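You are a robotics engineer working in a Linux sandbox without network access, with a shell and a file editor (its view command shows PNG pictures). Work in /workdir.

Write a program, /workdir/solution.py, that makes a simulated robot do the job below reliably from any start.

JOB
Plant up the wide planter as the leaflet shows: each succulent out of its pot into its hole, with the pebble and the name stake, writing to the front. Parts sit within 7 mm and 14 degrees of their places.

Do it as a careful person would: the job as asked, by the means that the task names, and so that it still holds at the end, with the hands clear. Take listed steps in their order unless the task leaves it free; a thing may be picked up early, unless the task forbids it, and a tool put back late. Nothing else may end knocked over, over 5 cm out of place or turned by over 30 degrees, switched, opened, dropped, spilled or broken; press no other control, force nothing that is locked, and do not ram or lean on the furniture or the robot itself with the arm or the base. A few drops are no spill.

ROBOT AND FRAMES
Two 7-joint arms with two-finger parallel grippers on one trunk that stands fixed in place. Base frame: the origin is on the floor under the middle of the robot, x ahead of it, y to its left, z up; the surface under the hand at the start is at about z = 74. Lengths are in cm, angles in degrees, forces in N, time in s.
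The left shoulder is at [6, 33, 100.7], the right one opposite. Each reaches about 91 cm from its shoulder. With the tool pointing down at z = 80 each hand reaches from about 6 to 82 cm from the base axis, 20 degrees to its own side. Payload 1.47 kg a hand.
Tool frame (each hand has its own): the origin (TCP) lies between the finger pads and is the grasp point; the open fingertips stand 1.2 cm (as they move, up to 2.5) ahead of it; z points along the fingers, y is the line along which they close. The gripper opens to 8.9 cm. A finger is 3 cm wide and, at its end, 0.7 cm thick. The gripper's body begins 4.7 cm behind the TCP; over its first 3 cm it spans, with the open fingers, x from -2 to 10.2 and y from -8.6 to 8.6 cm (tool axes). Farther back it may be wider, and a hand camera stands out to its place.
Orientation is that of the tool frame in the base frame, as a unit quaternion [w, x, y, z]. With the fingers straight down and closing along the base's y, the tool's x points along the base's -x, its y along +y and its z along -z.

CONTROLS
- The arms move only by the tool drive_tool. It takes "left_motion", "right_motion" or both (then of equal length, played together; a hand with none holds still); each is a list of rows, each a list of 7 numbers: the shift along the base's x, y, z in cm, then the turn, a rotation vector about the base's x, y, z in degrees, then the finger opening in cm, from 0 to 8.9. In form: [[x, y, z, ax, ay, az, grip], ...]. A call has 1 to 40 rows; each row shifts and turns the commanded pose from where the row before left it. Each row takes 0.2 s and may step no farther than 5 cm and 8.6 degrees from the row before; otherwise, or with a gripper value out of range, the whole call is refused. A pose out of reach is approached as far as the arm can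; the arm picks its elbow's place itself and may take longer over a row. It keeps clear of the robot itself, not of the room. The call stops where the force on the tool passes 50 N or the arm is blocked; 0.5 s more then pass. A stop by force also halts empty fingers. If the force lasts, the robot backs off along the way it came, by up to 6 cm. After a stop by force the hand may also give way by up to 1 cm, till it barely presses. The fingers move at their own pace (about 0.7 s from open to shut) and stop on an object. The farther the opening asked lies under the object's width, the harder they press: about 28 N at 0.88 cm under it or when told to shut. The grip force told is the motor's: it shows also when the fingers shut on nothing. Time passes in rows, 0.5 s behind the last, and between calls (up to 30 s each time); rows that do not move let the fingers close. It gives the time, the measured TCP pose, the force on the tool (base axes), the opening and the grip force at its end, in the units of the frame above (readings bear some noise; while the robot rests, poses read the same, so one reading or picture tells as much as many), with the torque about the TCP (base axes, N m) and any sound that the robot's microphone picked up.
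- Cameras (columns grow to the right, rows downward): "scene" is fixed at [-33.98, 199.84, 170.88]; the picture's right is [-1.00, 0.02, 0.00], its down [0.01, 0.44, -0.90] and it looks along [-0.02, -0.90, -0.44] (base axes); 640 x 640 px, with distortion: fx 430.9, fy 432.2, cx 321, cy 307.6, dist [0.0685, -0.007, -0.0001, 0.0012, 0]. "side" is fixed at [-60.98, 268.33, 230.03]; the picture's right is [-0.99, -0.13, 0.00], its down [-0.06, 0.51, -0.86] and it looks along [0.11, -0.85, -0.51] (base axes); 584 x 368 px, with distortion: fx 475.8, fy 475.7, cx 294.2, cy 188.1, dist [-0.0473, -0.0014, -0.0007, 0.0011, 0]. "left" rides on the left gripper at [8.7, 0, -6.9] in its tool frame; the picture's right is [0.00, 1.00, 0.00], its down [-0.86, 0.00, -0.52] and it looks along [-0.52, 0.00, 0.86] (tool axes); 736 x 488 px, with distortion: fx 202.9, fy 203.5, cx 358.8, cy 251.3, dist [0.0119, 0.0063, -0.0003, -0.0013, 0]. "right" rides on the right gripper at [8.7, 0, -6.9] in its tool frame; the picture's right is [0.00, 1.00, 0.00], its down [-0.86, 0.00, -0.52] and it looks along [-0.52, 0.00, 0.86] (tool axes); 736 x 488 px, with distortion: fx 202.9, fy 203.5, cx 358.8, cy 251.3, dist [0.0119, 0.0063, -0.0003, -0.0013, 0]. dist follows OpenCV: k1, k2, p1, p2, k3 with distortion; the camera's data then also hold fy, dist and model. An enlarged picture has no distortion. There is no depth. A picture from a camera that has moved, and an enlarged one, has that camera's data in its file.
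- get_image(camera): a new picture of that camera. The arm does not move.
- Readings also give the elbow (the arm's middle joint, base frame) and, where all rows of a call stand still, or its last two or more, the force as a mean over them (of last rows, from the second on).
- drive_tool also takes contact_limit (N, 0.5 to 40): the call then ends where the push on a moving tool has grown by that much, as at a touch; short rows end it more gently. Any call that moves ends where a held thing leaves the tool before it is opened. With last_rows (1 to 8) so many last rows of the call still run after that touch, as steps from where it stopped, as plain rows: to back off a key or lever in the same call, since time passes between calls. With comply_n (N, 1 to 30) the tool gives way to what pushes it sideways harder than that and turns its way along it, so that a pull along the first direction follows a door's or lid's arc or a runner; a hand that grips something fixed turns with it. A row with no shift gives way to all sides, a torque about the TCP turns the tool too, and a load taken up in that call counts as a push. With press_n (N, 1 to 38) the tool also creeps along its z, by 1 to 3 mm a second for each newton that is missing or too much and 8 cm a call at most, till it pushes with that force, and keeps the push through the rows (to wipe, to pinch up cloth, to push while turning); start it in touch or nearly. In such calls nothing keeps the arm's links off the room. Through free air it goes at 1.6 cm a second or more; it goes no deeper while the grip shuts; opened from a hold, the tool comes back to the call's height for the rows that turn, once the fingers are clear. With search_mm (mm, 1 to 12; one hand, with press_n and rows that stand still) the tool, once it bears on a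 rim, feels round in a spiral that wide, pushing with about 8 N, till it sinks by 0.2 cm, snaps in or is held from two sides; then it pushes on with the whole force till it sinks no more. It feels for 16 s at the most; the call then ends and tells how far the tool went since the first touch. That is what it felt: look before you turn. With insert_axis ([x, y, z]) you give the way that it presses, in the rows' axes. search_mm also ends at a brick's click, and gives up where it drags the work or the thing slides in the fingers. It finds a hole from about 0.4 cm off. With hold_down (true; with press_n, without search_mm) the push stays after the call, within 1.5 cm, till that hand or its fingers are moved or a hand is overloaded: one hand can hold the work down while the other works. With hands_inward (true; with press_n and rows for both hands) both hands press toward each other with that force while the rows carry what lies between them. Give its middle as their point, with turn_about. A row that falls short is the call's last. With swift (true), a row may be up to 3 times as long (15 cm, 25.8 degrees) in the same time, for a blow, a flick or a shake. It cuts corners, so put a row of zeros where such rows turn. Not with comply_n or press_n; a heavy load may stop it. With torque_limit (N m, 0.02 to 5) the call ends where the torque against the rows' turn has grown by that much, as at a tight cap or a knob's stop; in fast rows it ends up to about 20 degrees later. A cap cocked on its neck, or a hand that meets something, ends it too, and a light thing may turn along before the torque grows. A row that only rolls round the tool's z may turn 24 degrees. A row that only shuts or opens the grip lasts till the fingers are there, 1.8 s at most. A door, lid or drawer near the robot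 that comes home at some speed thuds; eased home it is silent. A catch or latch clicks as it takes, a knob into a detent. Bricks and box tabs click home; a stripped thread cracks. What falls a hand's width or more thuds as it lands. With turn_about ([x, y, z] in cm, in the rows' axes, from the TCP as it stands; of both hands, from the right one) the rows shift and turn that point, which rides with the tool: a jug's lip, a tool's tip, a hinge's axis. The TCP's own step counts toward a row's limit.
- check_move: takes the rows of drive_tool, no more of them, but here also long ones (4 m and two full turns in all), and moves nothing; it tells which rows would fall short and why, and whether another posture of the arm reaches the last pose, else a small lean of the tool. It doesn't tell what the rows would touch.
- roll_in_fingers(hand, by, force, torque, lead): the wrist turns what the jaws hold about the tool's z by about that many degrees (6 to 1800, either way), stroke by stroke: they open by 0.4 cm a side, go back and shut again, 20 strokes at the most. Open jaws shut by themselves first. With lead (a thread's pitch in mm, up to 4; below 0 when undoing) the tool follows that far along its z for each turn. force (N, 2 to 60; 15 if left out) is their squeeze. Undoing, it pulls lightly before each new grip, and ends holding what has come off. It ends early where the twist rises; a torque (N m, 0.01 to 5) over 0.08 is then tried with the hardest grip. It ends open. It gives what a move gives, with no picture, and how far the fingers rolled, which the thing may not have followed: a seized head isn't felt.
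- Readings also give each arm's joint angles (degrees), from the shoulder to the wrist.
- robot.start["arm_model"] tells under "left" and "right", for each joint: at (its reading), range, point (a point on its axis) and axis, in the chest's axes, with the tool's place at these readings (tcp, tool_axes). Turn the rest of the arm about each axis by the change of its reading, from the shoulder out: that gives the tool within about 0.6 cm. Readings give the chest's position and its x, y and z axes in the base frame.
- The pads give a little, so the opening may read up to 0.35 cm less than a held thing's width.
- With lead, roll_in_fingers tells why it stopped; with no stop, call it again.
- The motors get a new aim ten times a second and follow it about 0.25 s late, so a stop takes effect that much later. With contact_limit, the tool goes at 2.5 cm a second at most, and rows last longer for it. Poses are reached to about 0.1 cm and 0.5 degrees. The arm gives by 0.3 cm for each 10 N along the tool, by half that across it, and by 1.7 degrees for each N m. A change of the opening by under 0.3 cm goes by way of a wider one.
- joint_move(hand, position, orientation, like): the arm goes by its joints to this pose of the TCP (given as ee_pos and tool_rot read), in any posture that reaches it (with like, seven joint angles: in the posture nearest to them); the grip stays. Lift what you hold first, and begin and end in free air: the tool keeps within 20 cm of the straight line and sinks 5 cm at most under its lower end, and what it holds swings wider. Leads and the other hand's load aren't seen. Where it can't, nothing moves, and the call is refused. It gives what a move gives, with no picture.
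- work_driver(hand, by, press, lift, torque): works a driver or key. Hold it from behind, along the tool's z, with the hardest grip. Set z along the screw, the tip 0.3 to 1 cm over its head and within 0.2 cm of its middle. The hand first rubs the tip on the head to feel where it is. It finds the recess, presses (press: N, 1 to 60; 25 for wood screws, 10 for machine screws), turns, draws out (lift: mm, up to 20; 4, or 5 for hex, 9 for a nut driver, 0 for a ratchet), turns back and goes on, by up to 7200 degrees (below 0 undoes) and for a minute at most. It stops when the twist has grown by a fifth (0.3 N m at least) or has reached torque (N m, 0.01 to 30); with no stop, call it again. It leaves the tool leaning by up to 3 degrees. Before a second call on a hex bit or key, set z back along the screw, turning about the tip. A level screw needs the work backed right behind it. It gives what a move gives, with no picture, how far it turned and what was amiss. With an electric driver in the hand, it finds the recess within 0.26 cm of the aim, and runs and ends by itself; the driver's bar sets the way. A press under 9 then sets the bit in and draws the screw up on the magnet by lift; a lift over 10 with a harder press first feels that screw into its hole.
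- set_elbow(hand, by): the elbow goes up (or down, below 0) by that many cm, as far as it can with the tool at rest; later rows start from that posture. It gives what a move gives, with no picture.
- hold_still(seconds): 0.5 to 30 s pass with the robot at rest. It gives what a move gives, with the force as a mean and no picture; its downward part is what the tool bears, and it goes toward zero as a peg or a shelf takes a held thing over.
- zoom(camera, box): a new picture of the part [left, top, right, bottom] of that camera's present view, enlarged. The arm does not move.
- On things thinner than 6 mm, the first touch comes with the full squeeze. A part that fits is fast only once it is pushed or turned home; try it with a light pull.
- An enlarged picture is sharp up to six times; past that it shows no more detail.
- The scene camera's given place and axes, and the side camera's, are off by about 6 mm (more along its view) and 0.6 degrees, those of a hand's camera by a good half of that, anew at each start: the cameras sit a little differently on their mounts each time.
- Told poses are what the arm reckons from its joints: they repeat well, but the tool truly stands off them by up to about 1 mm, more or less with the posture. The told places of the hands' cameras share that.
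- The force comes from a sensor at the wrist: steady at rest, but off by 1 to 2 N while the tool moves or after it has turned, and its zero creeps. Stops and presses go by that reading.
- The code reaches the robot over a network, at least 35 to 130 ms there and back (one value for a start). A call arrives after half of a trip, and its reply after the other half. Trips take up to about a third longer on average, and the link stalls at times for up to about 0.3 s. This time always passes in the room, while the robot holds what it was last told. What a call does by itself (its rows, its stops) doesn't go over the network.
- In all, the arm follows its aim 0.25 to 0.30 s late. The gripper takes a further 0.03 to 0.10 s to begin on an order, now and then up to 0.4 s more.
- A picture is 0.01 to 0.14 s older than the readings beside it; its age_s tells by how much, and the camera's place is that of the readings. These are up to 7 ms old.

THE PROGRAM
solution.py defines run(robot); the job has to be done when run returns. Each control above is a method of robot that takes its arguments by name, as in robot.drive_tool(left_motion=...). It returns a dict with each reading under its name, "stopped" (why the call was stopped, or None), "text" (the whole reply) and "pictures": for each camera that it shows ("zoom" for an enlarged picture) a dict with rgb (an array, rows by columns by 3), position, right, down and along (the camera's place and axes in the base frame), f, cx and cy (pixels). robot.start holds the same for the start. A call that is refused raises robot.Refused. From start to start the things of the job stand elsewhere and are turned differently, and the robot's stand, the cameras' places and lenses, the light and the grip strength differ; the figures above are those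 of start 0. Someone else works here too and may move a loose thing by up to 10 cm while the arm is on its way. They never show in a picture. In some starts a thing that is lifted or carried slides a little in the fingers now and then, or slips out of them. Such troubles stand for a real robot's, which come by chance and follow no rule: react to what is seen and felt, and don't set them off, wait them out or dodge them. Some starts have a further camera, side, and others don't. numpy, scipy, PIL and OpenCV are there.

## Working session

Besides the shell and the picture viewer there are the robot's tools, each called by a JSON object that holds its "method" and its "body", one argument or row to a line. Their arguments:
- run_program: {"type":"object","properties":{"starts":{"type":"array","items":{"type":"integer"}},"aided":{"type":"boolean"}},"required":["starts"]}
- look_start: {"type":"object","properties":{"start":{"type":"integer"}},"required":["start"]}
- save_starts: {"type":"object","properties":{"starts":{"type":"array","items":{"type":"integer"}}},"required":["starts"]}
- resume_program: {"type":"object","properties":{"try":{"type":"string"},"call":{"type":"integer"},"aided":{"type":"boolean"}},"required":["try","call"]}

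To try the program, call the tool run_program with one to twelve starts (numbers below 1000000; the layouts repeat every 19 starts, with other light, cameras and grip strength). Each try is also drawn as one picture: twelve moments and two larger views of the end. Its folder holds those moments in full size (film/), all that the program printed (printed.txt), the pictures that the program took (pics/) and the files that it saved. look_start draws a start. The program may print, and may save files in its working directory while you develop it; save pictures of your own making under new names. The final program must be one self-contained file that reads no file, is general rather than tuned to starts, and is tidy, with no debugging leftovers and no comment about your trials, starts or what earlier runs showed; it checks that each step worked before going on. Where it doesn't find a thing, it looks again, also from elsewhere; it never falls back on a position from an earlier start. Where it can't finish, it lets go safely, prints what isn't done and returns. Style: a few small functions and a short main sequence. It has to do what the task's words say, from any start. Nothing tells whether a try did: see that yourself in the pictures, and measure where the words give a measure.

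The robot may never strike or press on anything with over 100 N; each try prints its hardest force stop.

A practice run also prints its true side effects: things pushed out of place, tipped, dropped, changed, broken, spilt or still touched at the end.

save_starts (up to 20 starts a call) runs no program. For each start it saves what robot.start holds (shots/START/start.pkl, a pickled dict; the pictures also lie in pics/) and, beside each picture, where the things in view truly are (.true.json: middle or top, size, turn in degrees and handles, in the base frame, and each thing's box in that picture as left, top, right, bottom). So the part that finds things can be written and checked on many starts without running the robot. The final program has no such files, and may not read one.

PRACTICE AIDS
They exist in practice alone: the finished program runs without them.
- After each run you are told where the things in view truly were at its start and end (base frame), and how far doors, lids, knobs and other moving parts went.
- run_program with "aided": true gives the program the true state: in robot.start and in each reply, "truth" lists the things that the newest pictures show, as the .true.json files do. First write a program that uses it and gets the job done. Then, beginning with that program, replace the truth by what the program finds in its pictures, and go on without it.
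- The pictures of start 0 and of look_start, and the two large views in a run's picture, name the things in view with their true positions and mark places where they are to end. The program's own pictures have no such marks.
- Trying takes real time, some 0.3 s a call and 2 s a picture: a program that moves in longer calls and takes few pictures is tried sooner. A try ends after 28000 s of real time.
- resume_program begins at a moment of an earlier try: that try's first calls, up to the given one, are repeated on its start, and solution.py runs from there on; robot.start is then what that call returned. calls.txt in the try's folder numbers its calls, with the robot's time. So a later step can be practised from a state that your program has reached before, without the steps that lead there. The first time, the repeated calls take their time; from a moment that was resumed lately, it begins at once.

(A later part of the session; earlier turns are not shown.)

View /tmp/m.png

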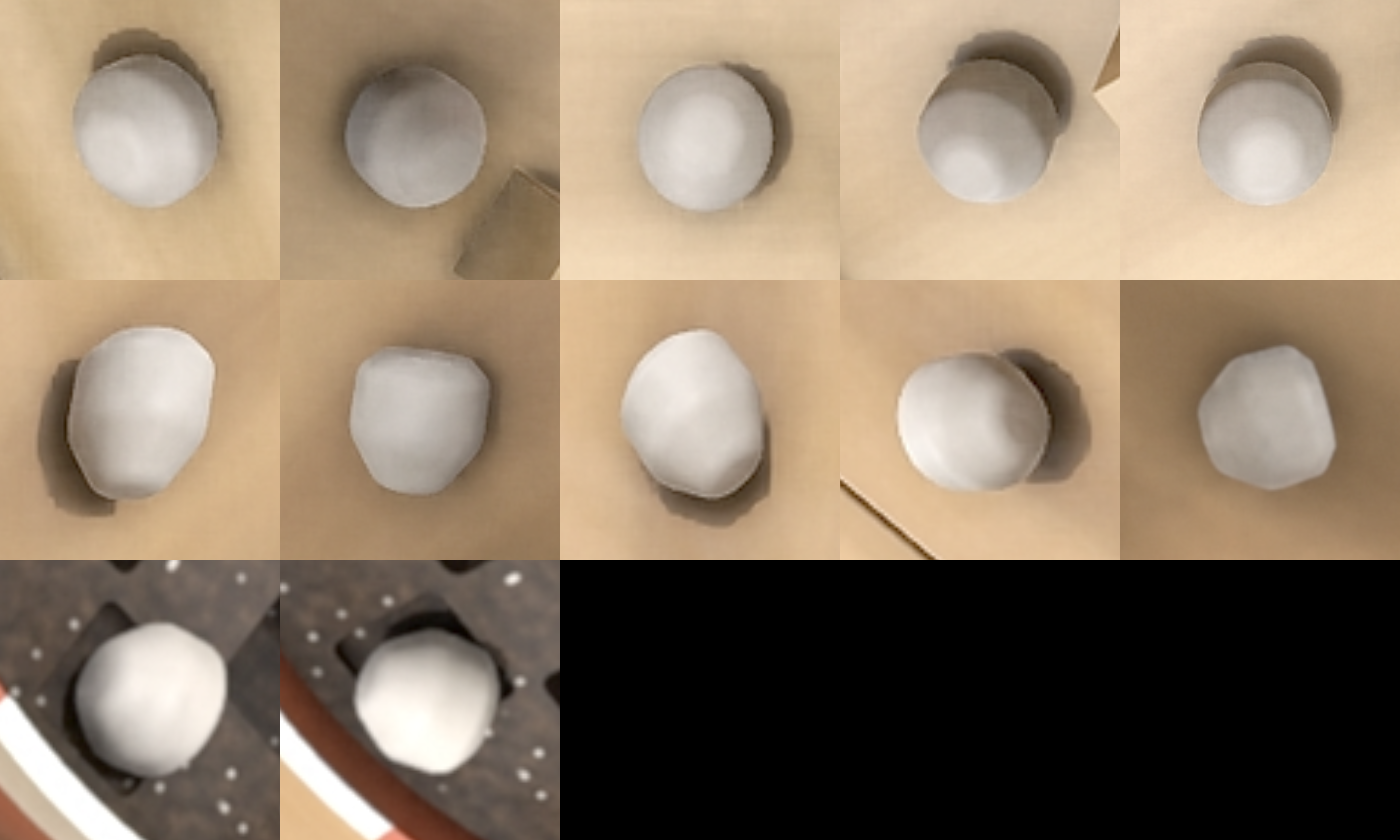

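```bash
cd /workdir/w; cat build.sh; wc -l src/*; cat src/a_core.py src/b_arm.py
```

```text
cd /workdir; if [ "$1" = final ]; then cat w/src/*.py > solution.py; else cat w/src/*.py w/debug.py > solution.py; fi; python -m py_compile solution.py; wc -l w/src/*.py | tail -1
  112 src/a_core.py
  234 src/b_arm.py
  171 src/c_view.py
  167 src/d_parts.py
  179 src/e_scene.py
  213 src/f_work.py
 1076 total
"""Plants up the succulent bowl as its leaflet shows.

Lengths are in cm and angles in degrees; a pose is a 4 x 4 matrix in the base frame.
"""
import functools
import itertools

import cv2
import numpy as np
from scipy import ndimage
from scipy.optimize import least_squares, linear_sum_assignment, minimize
from scipy.spatial import cKDTree
from scipy.spatial.transform import Rotation

BENCH = 74.0
X, Y, Z = np.eye(3)


class Trouble(Exception):
    """A step did not work."""


# ---------------------------------------------------------------- geometry

def pose(shift=(0, 0, 0), turn=(0, 0, 0)):
    """A pose from a position and a rotation vector."""
    out = np.eye(4)
    out[:3, :3] = cv2.Rodrigues(np.radians(np.asarray(turn, float)))[0]
    out[:3, 3] = shift
    return out


def spin(axis, angle):
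    return pose(turn=np.multiply(axis, angle))


def raised(frame, height):
    return pose(height * Z) @ frame


def turned(frame, turn):
    """A frame turned about its own origin by a rotation vector in base axes."""
    return pose(frame[:3, 3], turn) @ pose(-frame[:3, 3]) @ frame


def carry(frame, points):
    """Points given in a frame, or in each of several frames, seen from outside it."""
    shift = frame[:3, 3] if frame.ndim == 2 else frame[:, None, :3, 3]
    return np.asarray(points) @ frame[..., :3, :3].swapaxes(-1, -2) + shift


def unit(v):
    return v / np.maximum(np.linalg.norm(v, axis=-1, keepdims=True), 1e-9)


def distance(a, b):
    return np.linalg.norm(np.subtract(a, b), axis=-1)


def dot(a, b):
    return np.multiply(a, b).sum(-1)


def angle_between(a, b):
    return np.degrees(np.arccos(np.clip(dot(unit(a), unit(b)), -1, 1)))


def angle_about(axis, a, b):
    """The signed angle from a to b, which both stand square to the axis."""
    return np.degrees(np.arctan2(dot(np.cross(a, b), axis), dot(a, b)))


def corner_angle(a, b, opposite):
    """The angle between sides a and b of a triangle."""
    return np.degrees(np.arccos(np.clip((a ** 2 + b ** 2 - opposite ** 2) / (2 * a * b), -1, 1)))


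def bearing(v):
    return np.degrees(np.arctan2(v[..., 1], v[..., 0]))


def heading(angle):
    return spin(Z, angle)[:3, 0]


def wrap(angle, period=360):
    return (angle + period / 2) % period - period / 2


def swing(a, b):
    """The shortest rotation vector that takes direction a to direction b."""
    return unit(np.cross(a, b)) * angle_between(a, b)


def turn_between(a, b):
    """The rotation vector, in base axes, that takes pose a to pose b."""
    return Rotation.from_matrix(b[:3, :3] @ a[:3, :3].T).as_rotvec(degrees=True)


def grid(*axes):
    return np.stack(np.meshgrid(*axes, indexing="ij"), -1)


def block(low, high, step=np.inf):
    """Points that fill a box; without a step, its corners."""
    return grid(*[np.linspace(a, b, int((b - a) / step) + 2) for a, b in zip(low, high)]).reshape(-1, 3)


def ring(radius, z, count=12):
    return np.array([radius * heading(360 * k / count) + z * Z for k in range(count)])


# ---------------------------------------------------------------- arms

DOWN = spin(Y, 180)
UPPER_ARM, UPPER_ARM_BEND, FOREARM, FOREARM_BEND, WRIST_OFFSET, HAND = 29.8, 10.2, 35.1, 12.7, 7.6, 24.7
ELBOW_BULGE, ELBOW_RADIUS = 9, 6
OPEN = 8.8
CLEAR_HEIGHT = BENCH + 18
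HAND_OUTLINE = np.vstack([grid([-2, 2], [-8.6, 8.6], [-5]).reshape(-1, 3), ring(5.5, 1),
                          grid([11], [-4, 4], [-5, -11]).reshape(-1, 3), ring(10, -HAND - 3)])
HAND_SPINE = np.array([[0, 0, 0], [7, 0, -9], [0, 0, -9], [0, 0, -18], [0, 0, -27]])


def tool_pose(position, yaw, lean=(0, 0, 0)):
    """The tool pointing down, turned about the vertical and then leant by a rotation vector."""
    return pose(position, lean) @ spin(Z, yaw) @ DOWN


def fingertip(opening):
    """How far the fingertips stand ahead of the TCP."""
    return np.interp(opening, [0, 2.4, 4.4, 6.5, 7.8, 8.9], [2.45, 2.5, 2.38, 2.02, 1.62, 1.2])


def hand_boxes(opening):
    """Fingers, links, body, camera and wrist as (low, high) boxes in the tool frame."""
    inner, tip = opening / 2, fingertip(opening)
    finger = np.array([[[-1.5, inner, tip - 1.3], [1.5, inner + 0.7, tip]],
                       [[-1.5, inner, tip - 3.7], [1.5, inner + 1.3, tip - 1.3]],
                       [[-1.5, inner - 0.2, tip - 5.0], [1.5, inner + 1.8, tip - 3.7]],
                       [[-1.6, inner - 1.5, tip - 6.5], [1.6, inner + 3.2, tip - 5.0]],
                       [[-1.6, 0, tip - 10], [1.6, inner + 4.8, tip - 6.5]]])
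    rest = [[[-2.5, -5, -9], [2.5, 5, -4.7]], [[0, -4.5, -12], [10.2, 4.5, -5.5]], [[-4.5, -5, -25], [4.5, 5, -9]]]
    return np.concatenate([finger, np.sort(finger * [1, -1, 1], axis=1), rest])


def forearm_axes(wrist):
    """The directions of the forearm and of the elbow's axis, for wrists at these places from the shoulder."""
    outward = unit(wrist * [1, 1, 0])
    dip = np.radians(angle_between(wrist, Z) + corner_angle(distance(wrist, 0), FOREARM, UPPER_ARM) + FOREARM_BEND)
    return outward * np.sin(dip)[:, None] + Z * np.cos(dip)[:, None], np.cross(Z, outward)


def wrist_hinge(flange, along):
    """The axis about which the wrist bends. It bends upward where bending downward would twist it too far."""
    _, sideways = forearm_axes(flange)

    def across(hinge):
        return np.cross(forearm_axes(flange - WRIST_OFFSET * unit(np.cross(along, hinge)))[0], along)

    in_plane = (abs(dot(along, sideways)) < 0.22) & (dot(across(sideways), sideways) < 0.3)
    way = np.where(angle_between(across(sideways), sideways) > 115, -1, 1)[:, None]
    hinge = sideways
    for _ in range(6):
        hinge = way * unit(across(hinge))
    return np.where(in_plane[:, None], sideways, hinge)


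class Arm:
    """One arm with its gripper and its camera."""

    def __init__(self, robot, name):
        self.robot, self.name = robot, name
        self.side = 1 if name == "left" else -1
        self.shoulder = np.add(robot.start["chest position"], robot.start["arm_model"][name]["point"][1])
        self.home = tool_pose(self.shoulder + [27, 6 * self.side, 5], 180)
        self.other = None
        self.grip, self.load = OPEN, 0
        self.read(robot.start)
        self.lens = robot.start["pictures"][name]
        self.mount = np.linalg.inv(self.tool) @ camera_pose(self.lens)
        self.mount_error = np.eye(4)
        self.gains = np.ones(3)
        self.bench_end, self.back = self.shoulder[1] + 19 * self.side, self.shoulder[0] + 60

    def read(self, reply):
        w, *xyz = reply[self.name + "_tool_rot"]
        self.tool = pose(reply[self.name + "_ee_pos"], Rotation.from_quat([*xyz, w]).as_rotvec(degrees=True))
        self.opening = reply[self.name + "_opening"]
        self.force = np.array(reply[self.name + "_force"])
        self.joints = np.array(reply[self.name + "_joint angles"])
        return reply

    def posture(self, tools):
        """The seven joint angles that reach each tool pose with the elbow up."""
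        tools = np.reshape(tools, (-1, 4, 4))
        along = tools[:, :3, 2]
        flange = tools[:, :3, 3] - HAND * along - self.shoulder
        hinge = wrist_hinge(flange, along)
        offset = unit(np.cross(along, hinge))
        wrist = flange - WRIST_OFFSET * offset
        forearm, sideways = forearm_axes(wrist)
        lift = angle_between(wrist, Z) - corner_angle(distance(wrist, 0), UPPER_ARM, FOREARM) - UPPER_ARM_BEND
        elbow = 180 - corner_angle(UPPER_ARM, FOREARM, distance(wrist, 0)) + UPPER_ARM_BEND + FOREARM_BEND
        twist, bend = angle_about(forearm, sideways, hinge), angle_about(hinge, forearm, along)
        roll = angle_about(along, tools[:, :3, 0], offset)
        return np.c_[-self.side * bearing(wrist), lift, 0 * lift, elbow, -self.side * twist, bend, self.side * roll]

    def elbow_room(self, joints):
        """How far the elbow's housing, which bulges to the outside, stays within the end of the bench."""
        turn, lift = np.radians([joints[..., 0], joints[..., 1] + UPPER_ARM_BEND])
        out = ELBOW_BULGE * np.cos(turn) - UPPER_ARM * np.sin(turn) * np.sin(lift) + ELBOW_RADIUS
        return self.side * (self.bench_end - self.shoulder[1]) - out

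    def strain(self, tools):
        """How awkward each tool pose is: about 0 when easy, infinite when out of reach or beyond the bench."""
        joints = self.posture(tools)
        elbow, twist, bend, roll = joints[:, 3], abs(joints[:, 4]), joints[:, 5], abs(joints[:, 6])
        hand_room = (self.side * (self.bench_end - carry(tools, HAND_OUTLINE)[..., 1])).min(1)
        wrist_ahead = carry(tools, [-HAND * Z])[:, 0, 0] - self.shoulder[0]
        allowed = ((elbow > 44) & (elbow < 168) & (twist < 120) & (bend > -70) & (roll < 160)
                   & (self.elbow_room(joints) > 0) & (hand_room > 0) & (wrist_ahead > 14))
        excess = [(75 - elbow) / 30, (elbow - 155) / 20, (30 - abs(bend)) / 25, -bend / 100, (twist - 50) / 40, (roll - 110) / 40]
        return np.where(allowed, np.clip(excess, 0, 1.2).sum(0), np.inf)

    def coordinates(self, tool):
        """Position, lean and yaw, the yaw counted so that the wrist never passes its stop."""
        lean = swing(-Z, tool[:3, 2])
        yaw = bearing(-(pose(turn=-lean) @ tool)[:3, 0])
        joints = self.posture(tool)[0]
        middle = 180 + self.side * (joints[6] - joints[0])
        return np.r_[tool[:3, 3], lean, middle + wrap(yaw - middle)]

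    def path(self, goal, step, lean_step, yaw_step, least=0):
        """Tool poses along the straight line to the goal."""
        a, b = self.coordinates(self.tool), self.coordinates(goal)
        turn = distance(a[3:6], b[3:6]) / lean_step + abs(a[6] - b[6]) / yaw_step
        count = int(max(distance(a[:3], b[:3]) / step, turn, least)) + 1
        return np.array([tool_pose(c[:3], c[6], c[3:6]) for c in np.linspace(a, b, count + 1)])

    def untwisted(self, tool):
        """The nearest tool pose that leans only toward the shoulder or away from it."""
        sideways, along = unit(np.cross(Z, tool[:3, 3] - self.shoulder)), tool[:3, 2]
        return turned(tool, swing(along, along - dot(along, sideways) * sideways))

    def route(self, goal):
        """Waypoints to the goal, bowed forward as far as it takes to keep the elbow off a side wall."""
        twist = abs(self.posture(goal)[0, 4] - self.joints[4])
        options = []
        for bow in range(0, 25, 4):
            tools = self.path(goal, 12 if bow else 22 if self.holds() else 32, 30 if bow else 60, 240, twist / 80)
            tools[:, 0, 3] += bow * np.sin(np.linspace(0, np.pi, len(tools)))
            waypoints = [*map(self.untwisted, tools[1:-1]), goal]
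            joints = self.posture([self.tool, *waypoints])
            room = self.elbow_room(np.linspace(joints[:-1], joints[1:], 8)).min()
            options.append((min(room, -0.5) - 0.02 * bow, waypoints))
        return max(options, key=lambda option: option[0])[1]

    def is_at(self, goal, shift=0.6, turn=3):
        return distance(self.tool[:3, 3], goal[:3, 3]) < shift and np.linalg.norm(turn_between(self.tool, goal)) < turn

    def drive(self, rows, **options):
        """Plays the rows; tells whether they ran to their end."""
        for first in range(0, len(rows), 40):
            motion = [[*map(float, row), float(self.grip)] for row in rows[first:first + 40]]
            if self.read(self.robot.drive_tool(**{self.name + "_motion": motion}, **options))["stopped"]:
                return False
        return True

    def move(self, goal, step=3.0, **options):
        """Moves straight to a goal nearby; tells whether the tool arrived."""
        tools = self.path(goal, step, 8, 8)
        rows = [np.r_[b[:3, 3] - a[:3, 3], turn_between(a, b)] for a, b in zip(tools, tools[1:])]
        return self.drive(rows, **options) and self.is_at(goal)

    def swing_to(self, goal, split=True):
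        """Moves by the joints, which keeps the elbow up and away from the walls; failing that, in parts or straight."""
        *xyz, w = Rotation.from_matrix(goal[:3, :3]).as_quat().tolist()
        try:
            reply = self.robot.joint_move(hand=self.name, position=goal[:3, 3].tolist(), orientation=[w, *xyz],
                                          like=self.posture(goal)[0].tolist())
        except self.robot.Refused:
            return all(self.swing_to(tool, False) for tool in self.path(goal, 8, 30, 90, 1)[1:]) if split else self.move(goal)
        return not self.read(reply)["stopped"]

    def aloft(self, tool):
        """The pose above another at which the hand and its load pass over all that is on the bench."""
        height = CLEAR_HEIGHT + self.holds() * max(self.load - 2.5, 0)
        return raised(tool, max(height - tool[2, 3], 0))

    def rise(self):
        if not self.is_at(self.aloft(self.tool)) and not self.move(self.aloft(self.tool), 1.5):
            raise Trouble(f"the {self.name} hand was stopped on its way up")

    def travel(self, goal):
        """Goes up to a clear height, across, and down to the goal."""
        self.rise()
        if not (all(self.swing_to(tool) for tool in self.route(self.aloft(goal)))
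                and (self.is_at(goal) or self.move(goal, contact_limit=6))):
            raise Trouble(f"the {self.name} hand was stopped on its way")

        self.grip = min(opening, OPEN)
        self.drive([np.zeros(6)])

    def holds(self):
        return self.grip == 0 and self.opening > 1

    def park(self):
        """Goes out of the other arm's way."""
        if not self.is_at(self.home) and not self.holds():
            self.travel(self.home)

    def viewpoint(self, target, eye):
        """A reachable tool pose that sees the target past the fingers, the camera as near to eye as it gets."""
        aims = grid(range(0, 360, 15), [-22, -11, 0], [-32, -16, 0, 16, 32]).reshape(-1, 3)
        turns = np.array([spin(Z, roll) @ spin(X, up) @ spin(Y, aside) for roll, up, aside in aims])
        for back in range(0, 40, 2):
            place = eye + back * unit(self.home[:3, 3] + [12, -10 * self.side, 8] - eye)
            tools = pose(place, swing(Z, target - place)) @ turns @ np.linalg.inv(self.mount)
            lean = angle_between(tools[:, :3, 2], -Z)
            cost = (self.strain(tools) + (lean / 45) ** 2 + (distance(aims[:, 1:], [-11, 0]) / 30) ** 2
                    + abs(self.posture(tools)[:, 6] - self.joints[6]) / 150)
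            gap = distance(carry(tools, HAND_SPINE)[:, :, None], carry(self.other.tool, HAND_SPINE)).min((1, 2))
            too_far = carry(tools, HAND_OUTLINE[:-12])[..., 0].max(1) > self.back + 2
            cost[(lean > 55) | (tools[:, 2, 3] < CLEAR_HEIGHT) | too_far | (gap < 18.5)] = np.inf
            if np.isfinite(cost.min()):
                return tools[cost.argmin()]
        raise Trouble("no place to look from")

    def snap(self, target, radius):
        """A picture, enlarged to what lies within the radius of the target."""
        size = np.array(self.lens["rgb"].shape[1::-1])
        sight = carry(np.linalg.inv(self.tool @ self.mount @ self.mount_error), target)
        half = size * np.clip(self.lens["f"] * radius / sight[2] / size[1], 1 / 12, 1 / 2)
        middle = np.clip(self.lens["f"] * sight[:2] / sight[2] + [self.lens["cx"], self.lens["cy"]], half, size - half)
        box = np.r_[middle - half, middle + half].round().astype(int).tolist()
        return View(self.robot.zoom(camera=self.name, box=box)["pictures"]["zoom"], self)

    def look(self, target, offset, radius):
        """Pictures the target from the given offset, whose x counts away from the shoulder."""
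        self.other.park()
        self.travel(self.viewpoint(target, target + carry(spin(Z, bearing(target - self.shoulder)), offset)))
        if self.grip < OPEN:
            self.set_grip(OPEN)
        return self.snap(target, radius)
```

```bash
cd /workdir/w; cat src/c_view.py src/d_parts.py
```

```text
# ---------------------------------------------------------------- pictures

# Ranges of hue, saturation and brightness, once the picture is scaled so that the bench has the colour WOOD.
WOOD = np.array([1, 0.78, 0.52])
COLOURS = {
    "wood": [(26, 40), (0.33, 0.72), (0.42, 9)],
    "red": [(-2, 19), (0.45, 1), (0.15, 9)],
    "dark": [(0, 50), (0, 1), (0, 0.38)],
    "pale": [(-90, 270), (0, 0.32), (0.6, 9)],
    "faded": [(-90, 270), (0, 0.42), (0.4, 9)],
    "white": [(41, 130), (0, 0.25), (0.33, 9)],
    "copper": [(18, 32), (0.69, 1), (0.3, 9)],
    "golden": [(39, 60), (0.6, 1), (0.2, 9)],
    "green": [(68, 130), (0.35, 1), (0.1, 9)],
    "blue": [(160, 230), (0.13, 1), (0.12, 9)],
    "purple": [(-85, -14), (0.24, 1), (0.1, 9)],
    "pink": [(-13, 8), (0.25, 0.6), (0.17, 9)],
    "any": [(-90, 270), (0, 1), (0, 99)],
}


def camera_pose(picture):
    axes = Rotation.from_matrix(np.array([picture["right"], picture["down"], picture["along"]]).T)
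    return pose(picture["position"], axes.as_rotvec(degrees=True))


class View:
    """One picture of a hand's camera, with both hands masked out."""

    def __init__(self, picture, arm):
        self.arm, self.told, self.rgb = arm, camera_pose(picture), picture["rgb"]
        self.f, self.centre = picture["f"], np.array([picture["cx"], picture["cy"]])
        self.size = np.array(self.rgb.shape[1::-1])
        self.sums = {}
        self.relative_to(np.eye(4))
        self.clear = np.pad(np.ones(self.size[::-1] - 2, np.uint8), 1)
        for hand in (arm, arm.other):
            for low, high in hand_boxes(hand.opening):
                self.hide(self.outline(carry(hand.tool, block(low - 0.1, high + 0.1))))

    def outline(self, corners):
        """The pixels that a convex body covers."""
        covered = np.zeros_like(self.clear)
        if carry(self.inverse, corners)[:, 2].min() > 0.5:
            cv2.fillConvexPoly(covered, cv2.convexHull(self.project(corners).astype(np.int32)), 1)
        return covered

    def relative_to(self, frame):
        """Sets the frame in which points are given."""
        self.camera = np.linalg.inv(frame) @ self.told @ self.arm.mount_error
        self.inverse, self.eye = np.linalg.inv(self.camera), self.camera[:3, 3]
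        return self

    def project(self, points):
        sight = carry(self.inverse, points)
        return self.centre + self.f * sight[..., :2] / np.maximum(sight[..., 2:], 0.5)

    def on_level(self, pixels, z):
        rays = np.c_[(pixels - self.centre) / self.f, np.ones(len(pixels))] @ self.camera[:3, :3].T
        return self.eye + rays * (z - self.eye[2]) / rays[:, 2:]

    def sample(self, image, points):
        pixels = np.clip(self.project(points).round(), 0, self.size - 1).astype(int)
        return image[pixels[..., 1], pixels[..., 0]]

    def hsv(self):
        balanced = cv2.GaussianBlur(self.rgb * self.arm.gains, (0, 0), 0.8).astype(np.float32)
        hue, saturation, value = cv2.split(cv2.cvtColor(balanced, cv2.COLOR_RGB2HSV))
        wood = value[(abs(hue - 34) < 4) & (abs(saturation - 0.5) < 0.13) & (value > np.percentile(value, 95) / 2.5)]
        return cv2.merge([(hue + 90) % 360 - 90, saturation, value / np.median(wood if len(wood) > 500 else value)])

    def mask(self, colour):
        low, high = zip(*COLOURS[colour])
        return cv2.inRange(self.hsv, low, high) & self.clear

    def hide(self, pixels):
        self.clear, self.sums = self.clear & ~pixels, {}

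    def hide_backdrop(self):
        """Leaves out the pale areas that are too large to be a part: the leaflet, the walls and the floor."""
        pale = cv2.dilate(cv2.medianBlur(self.mask("pale"), 5), np.ones((9, 9), np.uint8))
        labels = ndimage.label(pale)[0]
        self.hide(pale & (np.bincount(labels.ravel()) > 0.08 * self.f ** 2)[labels])

    def gather(self, likes, corners):
        """Adds up the weights of the colours within a convex solid's outline; a pixel counts for its first match."""
        key = tuple(likes.items())
        if key not in self.sums:
            self.sums[key] = np.select([self.mask(colour) > 0 for colour in likes], list(likes.values())).cumsum(1, np.float32)
        x, y = cv2.convexHull(self.project(corners).astype(np.float32))[:, 0].T
        rows = np.arange(max(int(y.min()) + 1, 0), min(int(y.max()) + 1, self.size[1]))
        rise = np.roll(y, -1) - y + 1e-9
        cuts = x + (rows[:, None] - y) * ((np.roll(x, -1) - x) / rise)
        ends = np.array([cuts[:, rise < 0].max(1, initial=0), cuts[:, rise > 0].min(1)])
        left, right = self.sums[key][rows, ends.clip(0, self.size[0] - 1).astype(int)]
        return float((right - left).sum())


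def votes(views, colour, points):
    """The share of the views that show each point in the colour."""
    shown = sum(view.sample(view.mask(colour), points) for view in views)
    return shown / (sum(view.sample(view.clear, points) for view in views) + 0.5)


def agreement(solids, frame, views, near):
    """How well solids at a pose explain the views: about the matching area, in square cm at the place near."""
    return np.mean([sum(view.gather(likes, carry(frame, corners)) for corners, likes in solids)
                    * (distance(view.eye, near) / view.f) ** 2 for view in views])


def refine(solids, frame, views, steps):
    """The best pose nearby; steps are the first shifts and turns to try, 0 for those that stay fixed."""
    moves = np.diag(steps)[np.nonzero(steps)]

    def moved(amounts):
        shift, turn = np.split(amounts @ moves, 2)
        return pose(shift) @ turned(frame, turn)

    best = np.zeros(len(moves))
    for size in (1, -0.4):
        simplex = best + size * np.eye(len(moves) + 1, len(moves), -1)
        best = minimize(lambda amounts: -agreement(solids, moved(amounts), views, frame[:3, 3]), best,
                        method="Nelder-Mead", options=dict(initial_simplex=simplex, xatol=0.03, fatol=0.02)).x
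    return moved(best)


def specks(view, middle):
    """The pixels of the white grains on the soil."""
    grey = view.rgb.mean(2).astype(np.float32)
    spots = cv2.GaussianBlur(grey, (0, 0), 0.9) - cv2.GaussianBlur(grey, (0, 0), 2.7)
    y, x = np.array(np.nonzero(((spots == ndimage.maximum_filter(spots, 7)) & (spots > 12))[1:-1, 1:-1])) + 1
    before, after = np.c_[spots[y, x - 1], spots[y - 1, x]], np.c_[spots[y, x + 1], spots[y + 1, x]]
    pixels = np.c_[x, y] + (before - after) / (before + after - 2 * spots[y, x, None] - 1e-6) / 2
    return pixels[distance(view.on_level(pixels, middle[2]), middle) < 11.3]


def pair_up(a, b):
    """Which points of two slightly shifted patterns belong together."""
    shifts = (b[None] - a[:, None]).reshape(-1, 3)
    shifts = np.r_[shifts[distance(shifts, 0) < 2], [np.zeros(3)]]
    votes = cKDTree(shifts).query_ball_point(shifts, 0.12, return_length=True)
    gap, nearest = cKDTree(b).query(a + shifts[votes.argmax()])
    return np.flatnonzero(gap < 0.2), nearest[gap < 0.2]


def calibrate(arms, views, middle):
    """Finds how the cameras sit on their mounts: all views must agree on where the soil's grains lie."""
    pixels = [specks(view, middle) for view in views]

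    def grains(errors):
        for arm, error in zip(arms, errors.reshape(-1, 6)):
            arm.mount_error = pose(error[:3], error[3:])
        for view in views:
            view.relative_to(np.eye(4))
        return [view.on_level(seen, middle[2]) for view, seen in zip(views, pixels)]

    def misfit(errors):
        points = grains(errors)
        return np.concatenate([points[i][a] - points[j][b] for i, j, a, b in pairs])[:, :2].ravel()

    errors = np.zeros(6 * len(arms))
    for _ in range(4):
        points = grains(errors)
        pairs = [(i, j, *pair_up(points[i], points[j])) for i, j in itertools.combinations(range(len(views)), 2)]
        errors = least_squares(lambda e: np.r_[misfit(e) / 0.1, e / 0.2], errors, loss="soft_l1").x
    left_over = misfit(errors)
    if len(left_over) < 60 * len(pairs) or np.median(abs(left_over)) > 0.12:
        raise Trouble("the views of the soil do not agree")


# ---------------------------------------------------------------- the kit

SOIL, RIM, RIM_INSIDE, RIM_OUTSIDE = 6.6, 7.9, 12.7, 13.1
ROOT_DEPTH = 6.8
SLIDE, UPRIGHT, FREE = [0.4, 0.4, 0.4, 0, 0, 0], [0.5, 0.5, 0.5, 0, 0, 20], [0.5, 0.5, 0.5, 8, 8, 15]


def chamfered(*levels):
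    """A tapering square body from the half width, corner cut and height above the root's foot at each level."""
    outlines = [[[half, half - cut, z - ROOT_DEPTH], [half, cut - half, z - ROOT_DEPTH]] for half, cut, z in levels]
    return np.vstack([carry(spin(Z, yaw), np.vstack(outlines)) for yaw in (0, 90, 180, 270)])


def grasps(yaws, tilts=range(-90, 91, 10), levels=(0,), back=0.8):
    """Tool poses round points on a part's axis, at the yaws and tilted about the line along which the fingers close."""
    return np.array([pose(level * Z, yaw * Z) @ DOWN @ spin(Y, tilt) @ pose(-back * Z)
                     for yaw, tilt, level in itertools.product(yaws, tilts, levels)])


def lying(height, lean=90):
    """The pose of a part that leans back, with its middle at a height."""
    return pose(height * Z, lean * Y) @ pose(3 * Z)


def attitudes(step, period):
    """Orientations from upright to lying, about a step apart."""
    leans = [lean for tilt in range(0, 100, step) for lean in ring(tilt, 0, 1 + int(360 * heading(tilt)[1] / step))]
    return [pose(turn=lean) @ spin(Z, yaw) for lean in leans for yaw in wrap(np.arange(0, period, 30), period)]


# A solid is a convex body's corners, with weights for the colours that are expected and not expected on it.
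MOUTH = [(ring(RIM_INSIDE, z, 60), {"red": -1, "pale": -1}) for z in (RIM, SOIL)]
FRONT_MARK = (block([-RIM_OUTSIDE, -2, RIM - 0.5], [-RIM_INSIDE, 2, RIM]), {"pale": 0.3, "red": -0.3})
ROOT_BALL = chamfered((1.6, 0.4, 0), (1.82, 0.45, 0.3), (2.11, 0.42, 4.5), (1.6, 0.5, 5))
POT = chamfered((2.1, 0.3, 1), (2.55, 0.3, 5.5))
PALE = {"pale": 1, "wood": -1, "dark": -0.5, "red": -0.5}


class Part:
    """A part of the kit. Its first solid is its head, by which it is gripped.

    Its frame has its origin in the head, foot above its lower end, and z up when it is in place.
    """

    turns, probes, slack, grip_depth = [0], [0], 0.6, 1.8

    def __init__(self, name, x, y, solids):
        self.name = name
        self.seat = pose([x, y, SOIL - self.sinks + self.foot])
        self.solids = self.solids_held = self.solids_on_soil = self.solids_seated = solids
        self.frame = None
        self.done = False

    def corners(self, frame):
        return carry(frame, np.vstack([corners for corners, _ in self.solids]))

    def pixels(self, corners, views):
        """How many pixels within a body's outline have the part's colour, and how many there are."""
        return np.array([sum(view.gather({colour: 1}, corners) for view in views) for colour in (self.colour, "any")])

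    def cover(self, frame, views):
        """The share of the part's head that shows in its colour at this pose, less that share in a band round it."""
        inside, wider = [self.pixels(carry(frame, scale * self.solids[0][0]), views) for scale in (1, 1.8)]
        band = wider - inside
        return inside[0] / (inside[1] + 50) - band[0] / (band[1] + 50)

    def likeness(self, frame, views):
        """Above 1 where the views really show the part at this pose."""
        cover = self.cover(frame, views)
        return (cover > 0.35) * cover * agreement(self.solids, frame, views, frame[:3, 3]) / self.least_area

    def fit(self, solids, views, guess):
        """The pose near the guessed place that explains the views best."""
        merit = functools.partial(agreement, solids, views=views, near=guess[:3, 3])
        frames = [guess] + sorted(guess @ self.attitudes, key=merit)[-3:]
        return max((refine(solids, frame, views, self.freedom) for frame in frames), key=merit)

    def sits_at(self, seat, views):
        """Whether the views show the part sunk into the soil at this pose."""
        frame = refine(self.solids_seated, seat, views, SLIDE)
        counts = [self.pixels(carry(frame, corners), views) for corners, _ in self.solids_seated]
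        return distance(frame[:3, 3], seat[:3, 3]) < 0.65 and all(shown > 0.35 * whole for shown, whole in counts)

    def accept(self, frame, views, on_soil):
        """Takes a fitted pose as the one in which the part rests."""
        self.frame = frame


class Plant(Part):
    foot, sinks, radius, width, opening, least_area = ROOT_DEPTH, 4.4, 2.0, 4.6, 6.8, 2.0
    turns, freedom, attitudes = [0, 90, 180, 270], FREE, attitudes(22, 90)
    rests = [pose(foot * Z)] + [lying(2.3, 86) @ spin(Z, turn) for turn in turns]
    grasps = np.vstack([grasps(range(0, 360, 15)), grasps(turns, [*range(-130, -69, 15), *range(70, 131, 15)], [-3.6, -5.4], 1.6)])

    def __init__(self, name, x, y, colour, widest, top):
        """The rosette is given by its radius and height where it is widest and at its top."""
        rosette = (np.vstack([ring(1.2, -0.75), ring(*widest), ring(*top)]),
                   {colour: 0.5, "wood": -0.3, "red": -0.3, "dark": -0.3})
        root_ball = (ROOT_BALL, {colour: -0.2, "wood": -1, "dark": 1, "red": -0.2, "pale": -0.3})
        super().__init__(name, x, y, [rosette, root_ball])
        self.colour, self.solids_seated = colour, [rosette]
        self.solids_on_soil = [rosette, (ROOT_BALL, {colour: -0.2, "wood": 2.5, "red": -0.3, "any": -0.12})]
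        self.potted = [rosette, (POT, {colour: -0.2, "wood": -0.5, "dark": 0.9, "red": 0.9})]

    def accept(self, frame, views, on_soil):
        """A plant that stands higher than the bench may be in its pot, and the fingers must stay above that."""
        point = refine(self.solids[:1], pose(frame[:3, 3]), views, SLIDE)[:3, 3]
        too_low = np.clip(BENCH - carry(frame, ROOT_BALL)[:, 2].min(), 0, 0.3)
        self.frame, self.grip_depth = raised(frame, too_low), Part.grip_depth
        if point[2] - self.foot > BENCH + 0.5 and not on_soil:
            fits = [(0.8 * agreement(self.solids, frame, views, point), frame)]
            for solids, yaw in (self.potted, 0), (self.solids, 0), (self.solids, 45):
                upright = refine(solids, pose(point, yaw * Z), views, UPRIGHT)
                fits.append((agreement(solids, upright, views, point), upright))
            self.frame, self.grip_depth = max(fits, key=lambda fit: fit[0])[1], 1.05


class Stake(Part):
    foot, sinks, radius, width, opening, least_area = 8.45, 3.0, 1.0, 4.4, 6.0, 3.5
    probes, slack = [0, 0.2, -0.2, 0.4, -0.4], 1.3
    colour, freedom, attitudes, grasps = "pale", FREE, attitudes(15, 180), grasps([0, 180])
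    rests = [lying(0.4), lying(5, 25)]  # either way it ends with its writing up

    def __init__(self, name, x, y):
        plate, neck = block([-0.15, -2.2, -1.15], [0.15, 2.2, 1.15]), block([-0.15, -0.6, -5.2], [0.15, 0.6, -1.15])
        stem = np.vstack([neck, neck - 2.2 * Z, block([-0.15, -0.3, -self.foot], [0.15, 0.3, -8])])
        super().__init__(name, x, y, [(plate, PALE), (stem, PALE)])
        self.solids_seated = [(plate, PALE), (neck, PALE)]
        self.solids_held = [(corners, {"faded": 1, "any": -1}) for corners in (plate, stem)]

    def writing(self, frame, views):
        """Above 0 where the writing is on the frame's front, below 0 where it is on the back."""
        plate = carry(frame, block([0, -1.6, -0.6], [0, 1.6, 0.6], 0.06))
        facing = np.array([unit(frame[:3, 3] - view.eye) @ frame[:3, 0] for view in views])
        ink = np.array([np.log1p(view.sample(view.rgb, plate)[:, 0].astype(float)).std() for view in views])
        return facing ** 3 @ (np.minimum(ink, 0.2) - 0.1)

    def sits_at(self, seat, views):
        return super().sits_at(seat, views) and self.writing(seat, views) > 0

    def accept(self, frame, views, on_soil):
        self.frame = frame if self.writing(frame, views) > 0 else frame @ spin(Z, 180)


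class Pebble(Part):
    foot, sinks, radius, width, opening, least_area = 1.1, 0.5, 1.0, 2.4, 3.8, 1.9
    colour, turns, freedom, attitudes = "pale", range(0, 360, 15), SLIDE, [np.eye(4)]
    rests, grasps = [pose(foot * Z)], grasps(turns, [0])

    def __init__(self, name, x, y):
        body = np.vstack([ring(1.2 * np.cos(a), 1.1 * np.sin(a)) for a in np.linspace(-1.3, 1.3, 7)])
        super().__init__(name, x, y, [(body, PALE)])


def leaflet():
    """The parts in the order of the leaflet's steps, with their places: x to the planter's back, y to its left."""
    return [Plant("purple aeonium", 6.6, -3.6, "purple", (2.55, -0.35), (1.45, 1.3)),
            Plant("blue chalk senecio", 6.6, 3.6, "blue", (2.1, 0.4), (1.8, 1.5)),
            Plant("white ghost plant", 0, -7.3, "white", (2.35, -0.15), (1.35, 1.2)),
            Plant("dwarf aloe", 0, 0, "green", (1.8, 0.2), (1.45, 1.65)),
            Plant("golden sedum", 0, 7.3, "golden", (2.25, -0.15), (1.35, 1.3)),
            Stake("name stake", 10.7, 0),
            Pebble("river pebble", -10.6, 0),
            Plant("coppertone sedum", -6.6, -3.6, "copper", (2.2, -0.1), (1.3, 1.3)),
            Plant("pink echeveria", -6.6, 3.6, "pink", (2.5, -0.25), (1.15, 1.45))]
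```

```bash
cd /workdir/w; cat src/e_scene.py
```

```text
# ---------------------------------------------------------------- finding things

CELL = 0.5
SPACE = grid(np.arange(20, 100, CELL), np.arange(-80, 80, CELL), BENCH + np.arange(0, 15, 1.0))
GROUND = SPACE[:, :, 0]
CLOSE_LOOKS = [[-15, 0, 22], [5, 16, 22], [0, 0, 26], [5, -16, 22]]


def cells(points):
    """The row and column of the ground's cell under each point."""
    return np.clip(((points - GROUND[0, 0])[..., :2] / CELL).round(), 0, np.array(GROUND.shape[:2]) - 1).astype(np.int32)


def footprint(corners, margin):
    """The cells under a convex body and within the margin of it."""
    outline = cv2.convexHull(cells(corners[:, None] + ring(margin, 0)).reshape(-1, 2)[:, ::-1].copy())
    return cv2.fillConvexPoly(np.zeros(GROUND.shape[:2], np.uint8), outline, 1) > 0


class Scene:
    """What is known of the bench and the things on it."""

    def __init__(self, robot):
        self.arms = left, right = Arm(robot, "left"), Arm(robot, "right")
        left.other, right.other = right, left
        self.parts = leaflet()
        self.planter, self.on_bench, self.overview, self.surveys, self.known = None, None, [], 0, False
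        self.filled = np.ones(SPACE.shape[:3], bool)

    def arm_near(self, point):
        """The arm that is nearer to a point, favouring the one that is already out."""
        return min(self.arms, key=lambda arm: distance(arm.shoulder, point) + 9 * arm.is_at(arm.home))

    def survey(self):
        """Pictures the whole bench, each time from other places, and finds its colour and its ends."""
        self.overview = []
        for arm in self.arms:
            middle = np.array([arm.shoulder[0] + 57, 0.8 * arm.shoulder[1], BENCH])
            offsets = carry(pose(-9 * X, 50 * self.surveys * Z), ring(-16, 36, 3)) * [1, arm.side, 1]
            views = [arm.look(middle, offset, 60) for offset in offsets]
            front = middle + block([-29, -20, 0], [-15, 20, 0], 1)
            colours = np.vstack([view.sample(view.rgb, front)[view.sample(view.clear, front) > 0] for view in views]) + 2.0
            arm.gains = WOOD / np.median(colours / colours[:, 1:2], axis=0)
            self.overview += views
        self.surveys += 1
        patches, count = ndimage.label(ndimage.binary_erosion(votes(self.overview, "wood", GROUND) > 0.3, iterations=3))
        if count == 0:
            raise Trouble("the bench is not to be seen")
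        wood = GROUND[patches == 1 + np.bincount(patches.ravel())[1:].argmax()]
        self.on_bench = ((GROUND >= wood.min(0)) & (GROUND <= wood.max(0))).all(2)
        for arm in self.arms:
            arm.bench_end = arm.side * max((arm.side * wood[:, 1]).max(), arm.side * arm.bench_end)
        for view in self.overview:
            view.hide_backdrop()
        self.carve(self.overview)

    def carve(self, views):
        """Space counts as filled unless some view shows bare wood through it or it would float; the thin stake is added."""
        seen = sum(view.sample(view.clear, SPACE) for view in views) >= 3
        self.filled = (self.filled | seen) & (votes(views, "wood", SPACE) == 0)
        for level in range(5, SPACE.shape[2]):
            self.filled[..., level] &= self.filled[..., level - 2:level].any(2)
        self.filled |= ndimage.binary_dilation(seen & (votes(views, "pale", SPACE) > 0.55))

    def find_planter(self):
        """Finds the planter's red rim in the overview, then its exact place and its front mark from close by."""
        red, wood = [votes(self.overview, colour, GROUND + RIM * Z) for colour in ("red", "wood")]
        radius = distance(grid(*2 * [np.arange(-14, 14.1, CELL)]), 0)
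        rim, inside = abs(radius - RIM_INSIDE - 0.3) < 0.5, radius < RIM_INSIDE - 1.5
        match = cv2.filter2D(red, -1, rim / rim.sum()) - cv2.filter2D(red + wood, -1, inside / inside.sum())
        if match.max() < 0.2:
            raise Trouble("the planter is not to be seen")
        middle = GROUND.reshape(-1, 3)[match.argmax()]
        for arm in self.arms:
            arm.back = middle[0] + RIM_OUTSIDE + 7
        views = [arm.look(middle + SOIL * Z, offset, 16) for arm in self.arms[::-1] for offset in CLOSE_LOOKS]
        if self.planter is None:
            calibrate(self.arms, views, middle + SOIL * Z)
            self.carve(views + [view.relative_to(np.eye(4)) for view in self.overview])
        centred = refine(MOUTH, pose(middle), views, [0.4, 0.4, 0, 0, 0, 0])
        rim = carry(centred, ring((RIM_INSIDE + RIM_OUTSIDE) / 2, RIM - 0.1, 360))
        mark = ndimage.uniform_filter1d(votes(views, "pale", rim) - votes(views, "red", rim), 17, mode="wrap")
        frame = centred @ spin(Z, 180 + mark.argmax())
        self.planter = refine(MOUTH + [FRONT_MARK], frame, views, [0.4, 0.4, 0, 0, 0, 3])
        self.known = True
        self.check_planter(views)

    def in_planter(self, points, radius=RIM_INSIDE):
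        return distance(points[..., :2], self.planter[:2, 3]) < radius

    def patches(self, part, views, area):
        """The places within an area where the views agree on a patch of the part's colour and size, best first."""
        share = votes(views, part.colour, SPACE).astype(np.float32) ** 2
        inner, outer = [cv2.GaussianBlur(share, (0, 0), k * part.radius / CELL) for k in (0.5, 2.5)]
        likely = (distance(SPACE, self.planter[:3, 3]) < 54) & (SPACE[..., 2] < BENCH + 11)
        strength = (inner - 2 * outer) * (area & self.on_bench)[..., None] * np.where(likely, 1, 0.4)
        peaks = (strength == ndimage.maximum_filter(strength, (9, 9, 7))) & (strength > max(0.25 * strength.max(), 0.02))
        places = SPACE[peaks][np.argsort(-strength[peaks])]
        taken = footprint(carry(self.planter, FRONT_MARK[0]), 0.7)
        for other in self.parts:
            if other.done:
                taken |= footprint(other.corners(self.planter @ other.seat), 1)
        return places[~taken[tuple(cells(places).T)]]

    def check_planter(self, views):
        """Makes sure that the red rim still shows where the planter was found."""
        rim = carry(self.planter, ring(RIM_INSIDE + 0.2, RIM - 0.3, 120))
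        if votes(views, "red", rim).sum() < 0.33 * votes(views, "any", rim).sum():
            self.known = False
            raise Trouble("the planter has moved")

    def find_near(self, part, point):
        """Looks closely round a point; tells whether the part is there, be it loose or in its place."""
        arm, views = self.arm_near(point), []
        for offset in CLOSE_LOOKS:
            views.append(arm.look(point, offset, 13))
            part.done = len(views) > 1 and self.in_planter(point) and part.sits_at(self.planter @ part.seat, views)
            if part.done:
                return True
        for view in views:
            view.hide_backdrop()
        self.carve(views)
        places = self.patches(part, views, distance(GROUND[..., :2], point[:2]) < 9)[:3]
        return len(places) > 0 and self.identify(part, views, places)

    def identify(self, part, views, places):
        """Fits the part at the likely places and takes the best fit, if that is good."""
        on_soil = self.in_planter(places[0])
        solids = part.solids_on_soil if on_soil else part.solids
        for view in views:  # soil looks like a root ball, and wood like its roots
            mouth = view.outline(carry(self.planter, ring(RIM_INSIDE, RIM, 60)))
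            view.hide(view.mask("wood") & ~mouth if on_soil else mouth)
        frames = [part.fit(solids, views, pose(place)) for place in places if self.in_planter(place) == on_soil]
        frame = max(frames, key=lambda frame: part.likeness(frame, views))
        if part.likeness(frame, views) < 1:
            return False
        part.accept(frame, views, on_soil)
        return True

    def find(self, part):
        """Finds a part where it was last seen or else anywhere on the bench."""
        if part.frame is not None and self.find_near(part, part.frame[:3, 3]):
            return
        for attempt in range(3):
            if attempt or part.frame is not None:
                self.survey()
            if any(self.find_near(part, place) for place in self.patches(part, self.overview, True)[:3 + attempt]):
                return
        raise Trouble("it is nowhere to be seen")

    def review(self):
        """Pictures the whole planter and notes which parts are in their places."""
        views = [arm.look(self.planter[:3, 3] + RIM * Z, offset, 16) for arm in self.arms for offset in CLOSE_LOOKS[::2]]
        self.check_planter(views)
        for part in self.parts:
            part.done = part.sits_at(self.planter @ part.seat, views)

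    def heights(self, part):
        """How high each cell of the bench is built up by anything but the part."""
        heights = np.where(self.filled, SPACE[..., 2], BENCH)[..., :11].max(2)
        heights = ndimage.grey_opening(heights, 2)
        heights[(heights == BENCH + 10) & (GROUND[..., 0] > self.arms[0].back)] = BENCH + 30  # the leaflet
        heights[footprint(part.corners(part.frame), 1) | ~self.on_bench] = BENCH
        heights[self.in_planter(GROUND, RIM_OUTSIDE)] = BENCH + RIM
        heights[self.in_planter(GROUND)] = BENCH + SOIL
        for other in self.parts:
            if other.done:
                corners = other.corners(self.planter @ other.seat)
                heights[footprint(corners, 0.2)] = corners[:, 2].max() + 0.5
        return heights

    def free_spot(self, part, arm):
        """A bare place on the bench, well back from its edge, on the arm's side and within reach of the other."""
        room = ndimage.distance_transform_edt((self.heights(part) < BENCH + 1) & self.on_bench) * CELL
        from_edge = GROUND[..., 0] - GROUND[self.on_bench, 0].min()
        merit = np.minimum(room, 8) - 0.5 * abs(from_edge - 16) - 0.1 * abs(arm.side * GROUND[..., 1] - 10)
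        return GROUND.reshape(-1, 3)[(merit - np.maximum(abs(arm.side * GROUND[..., 1] - 10) - 18, 0)).argmax()]
```

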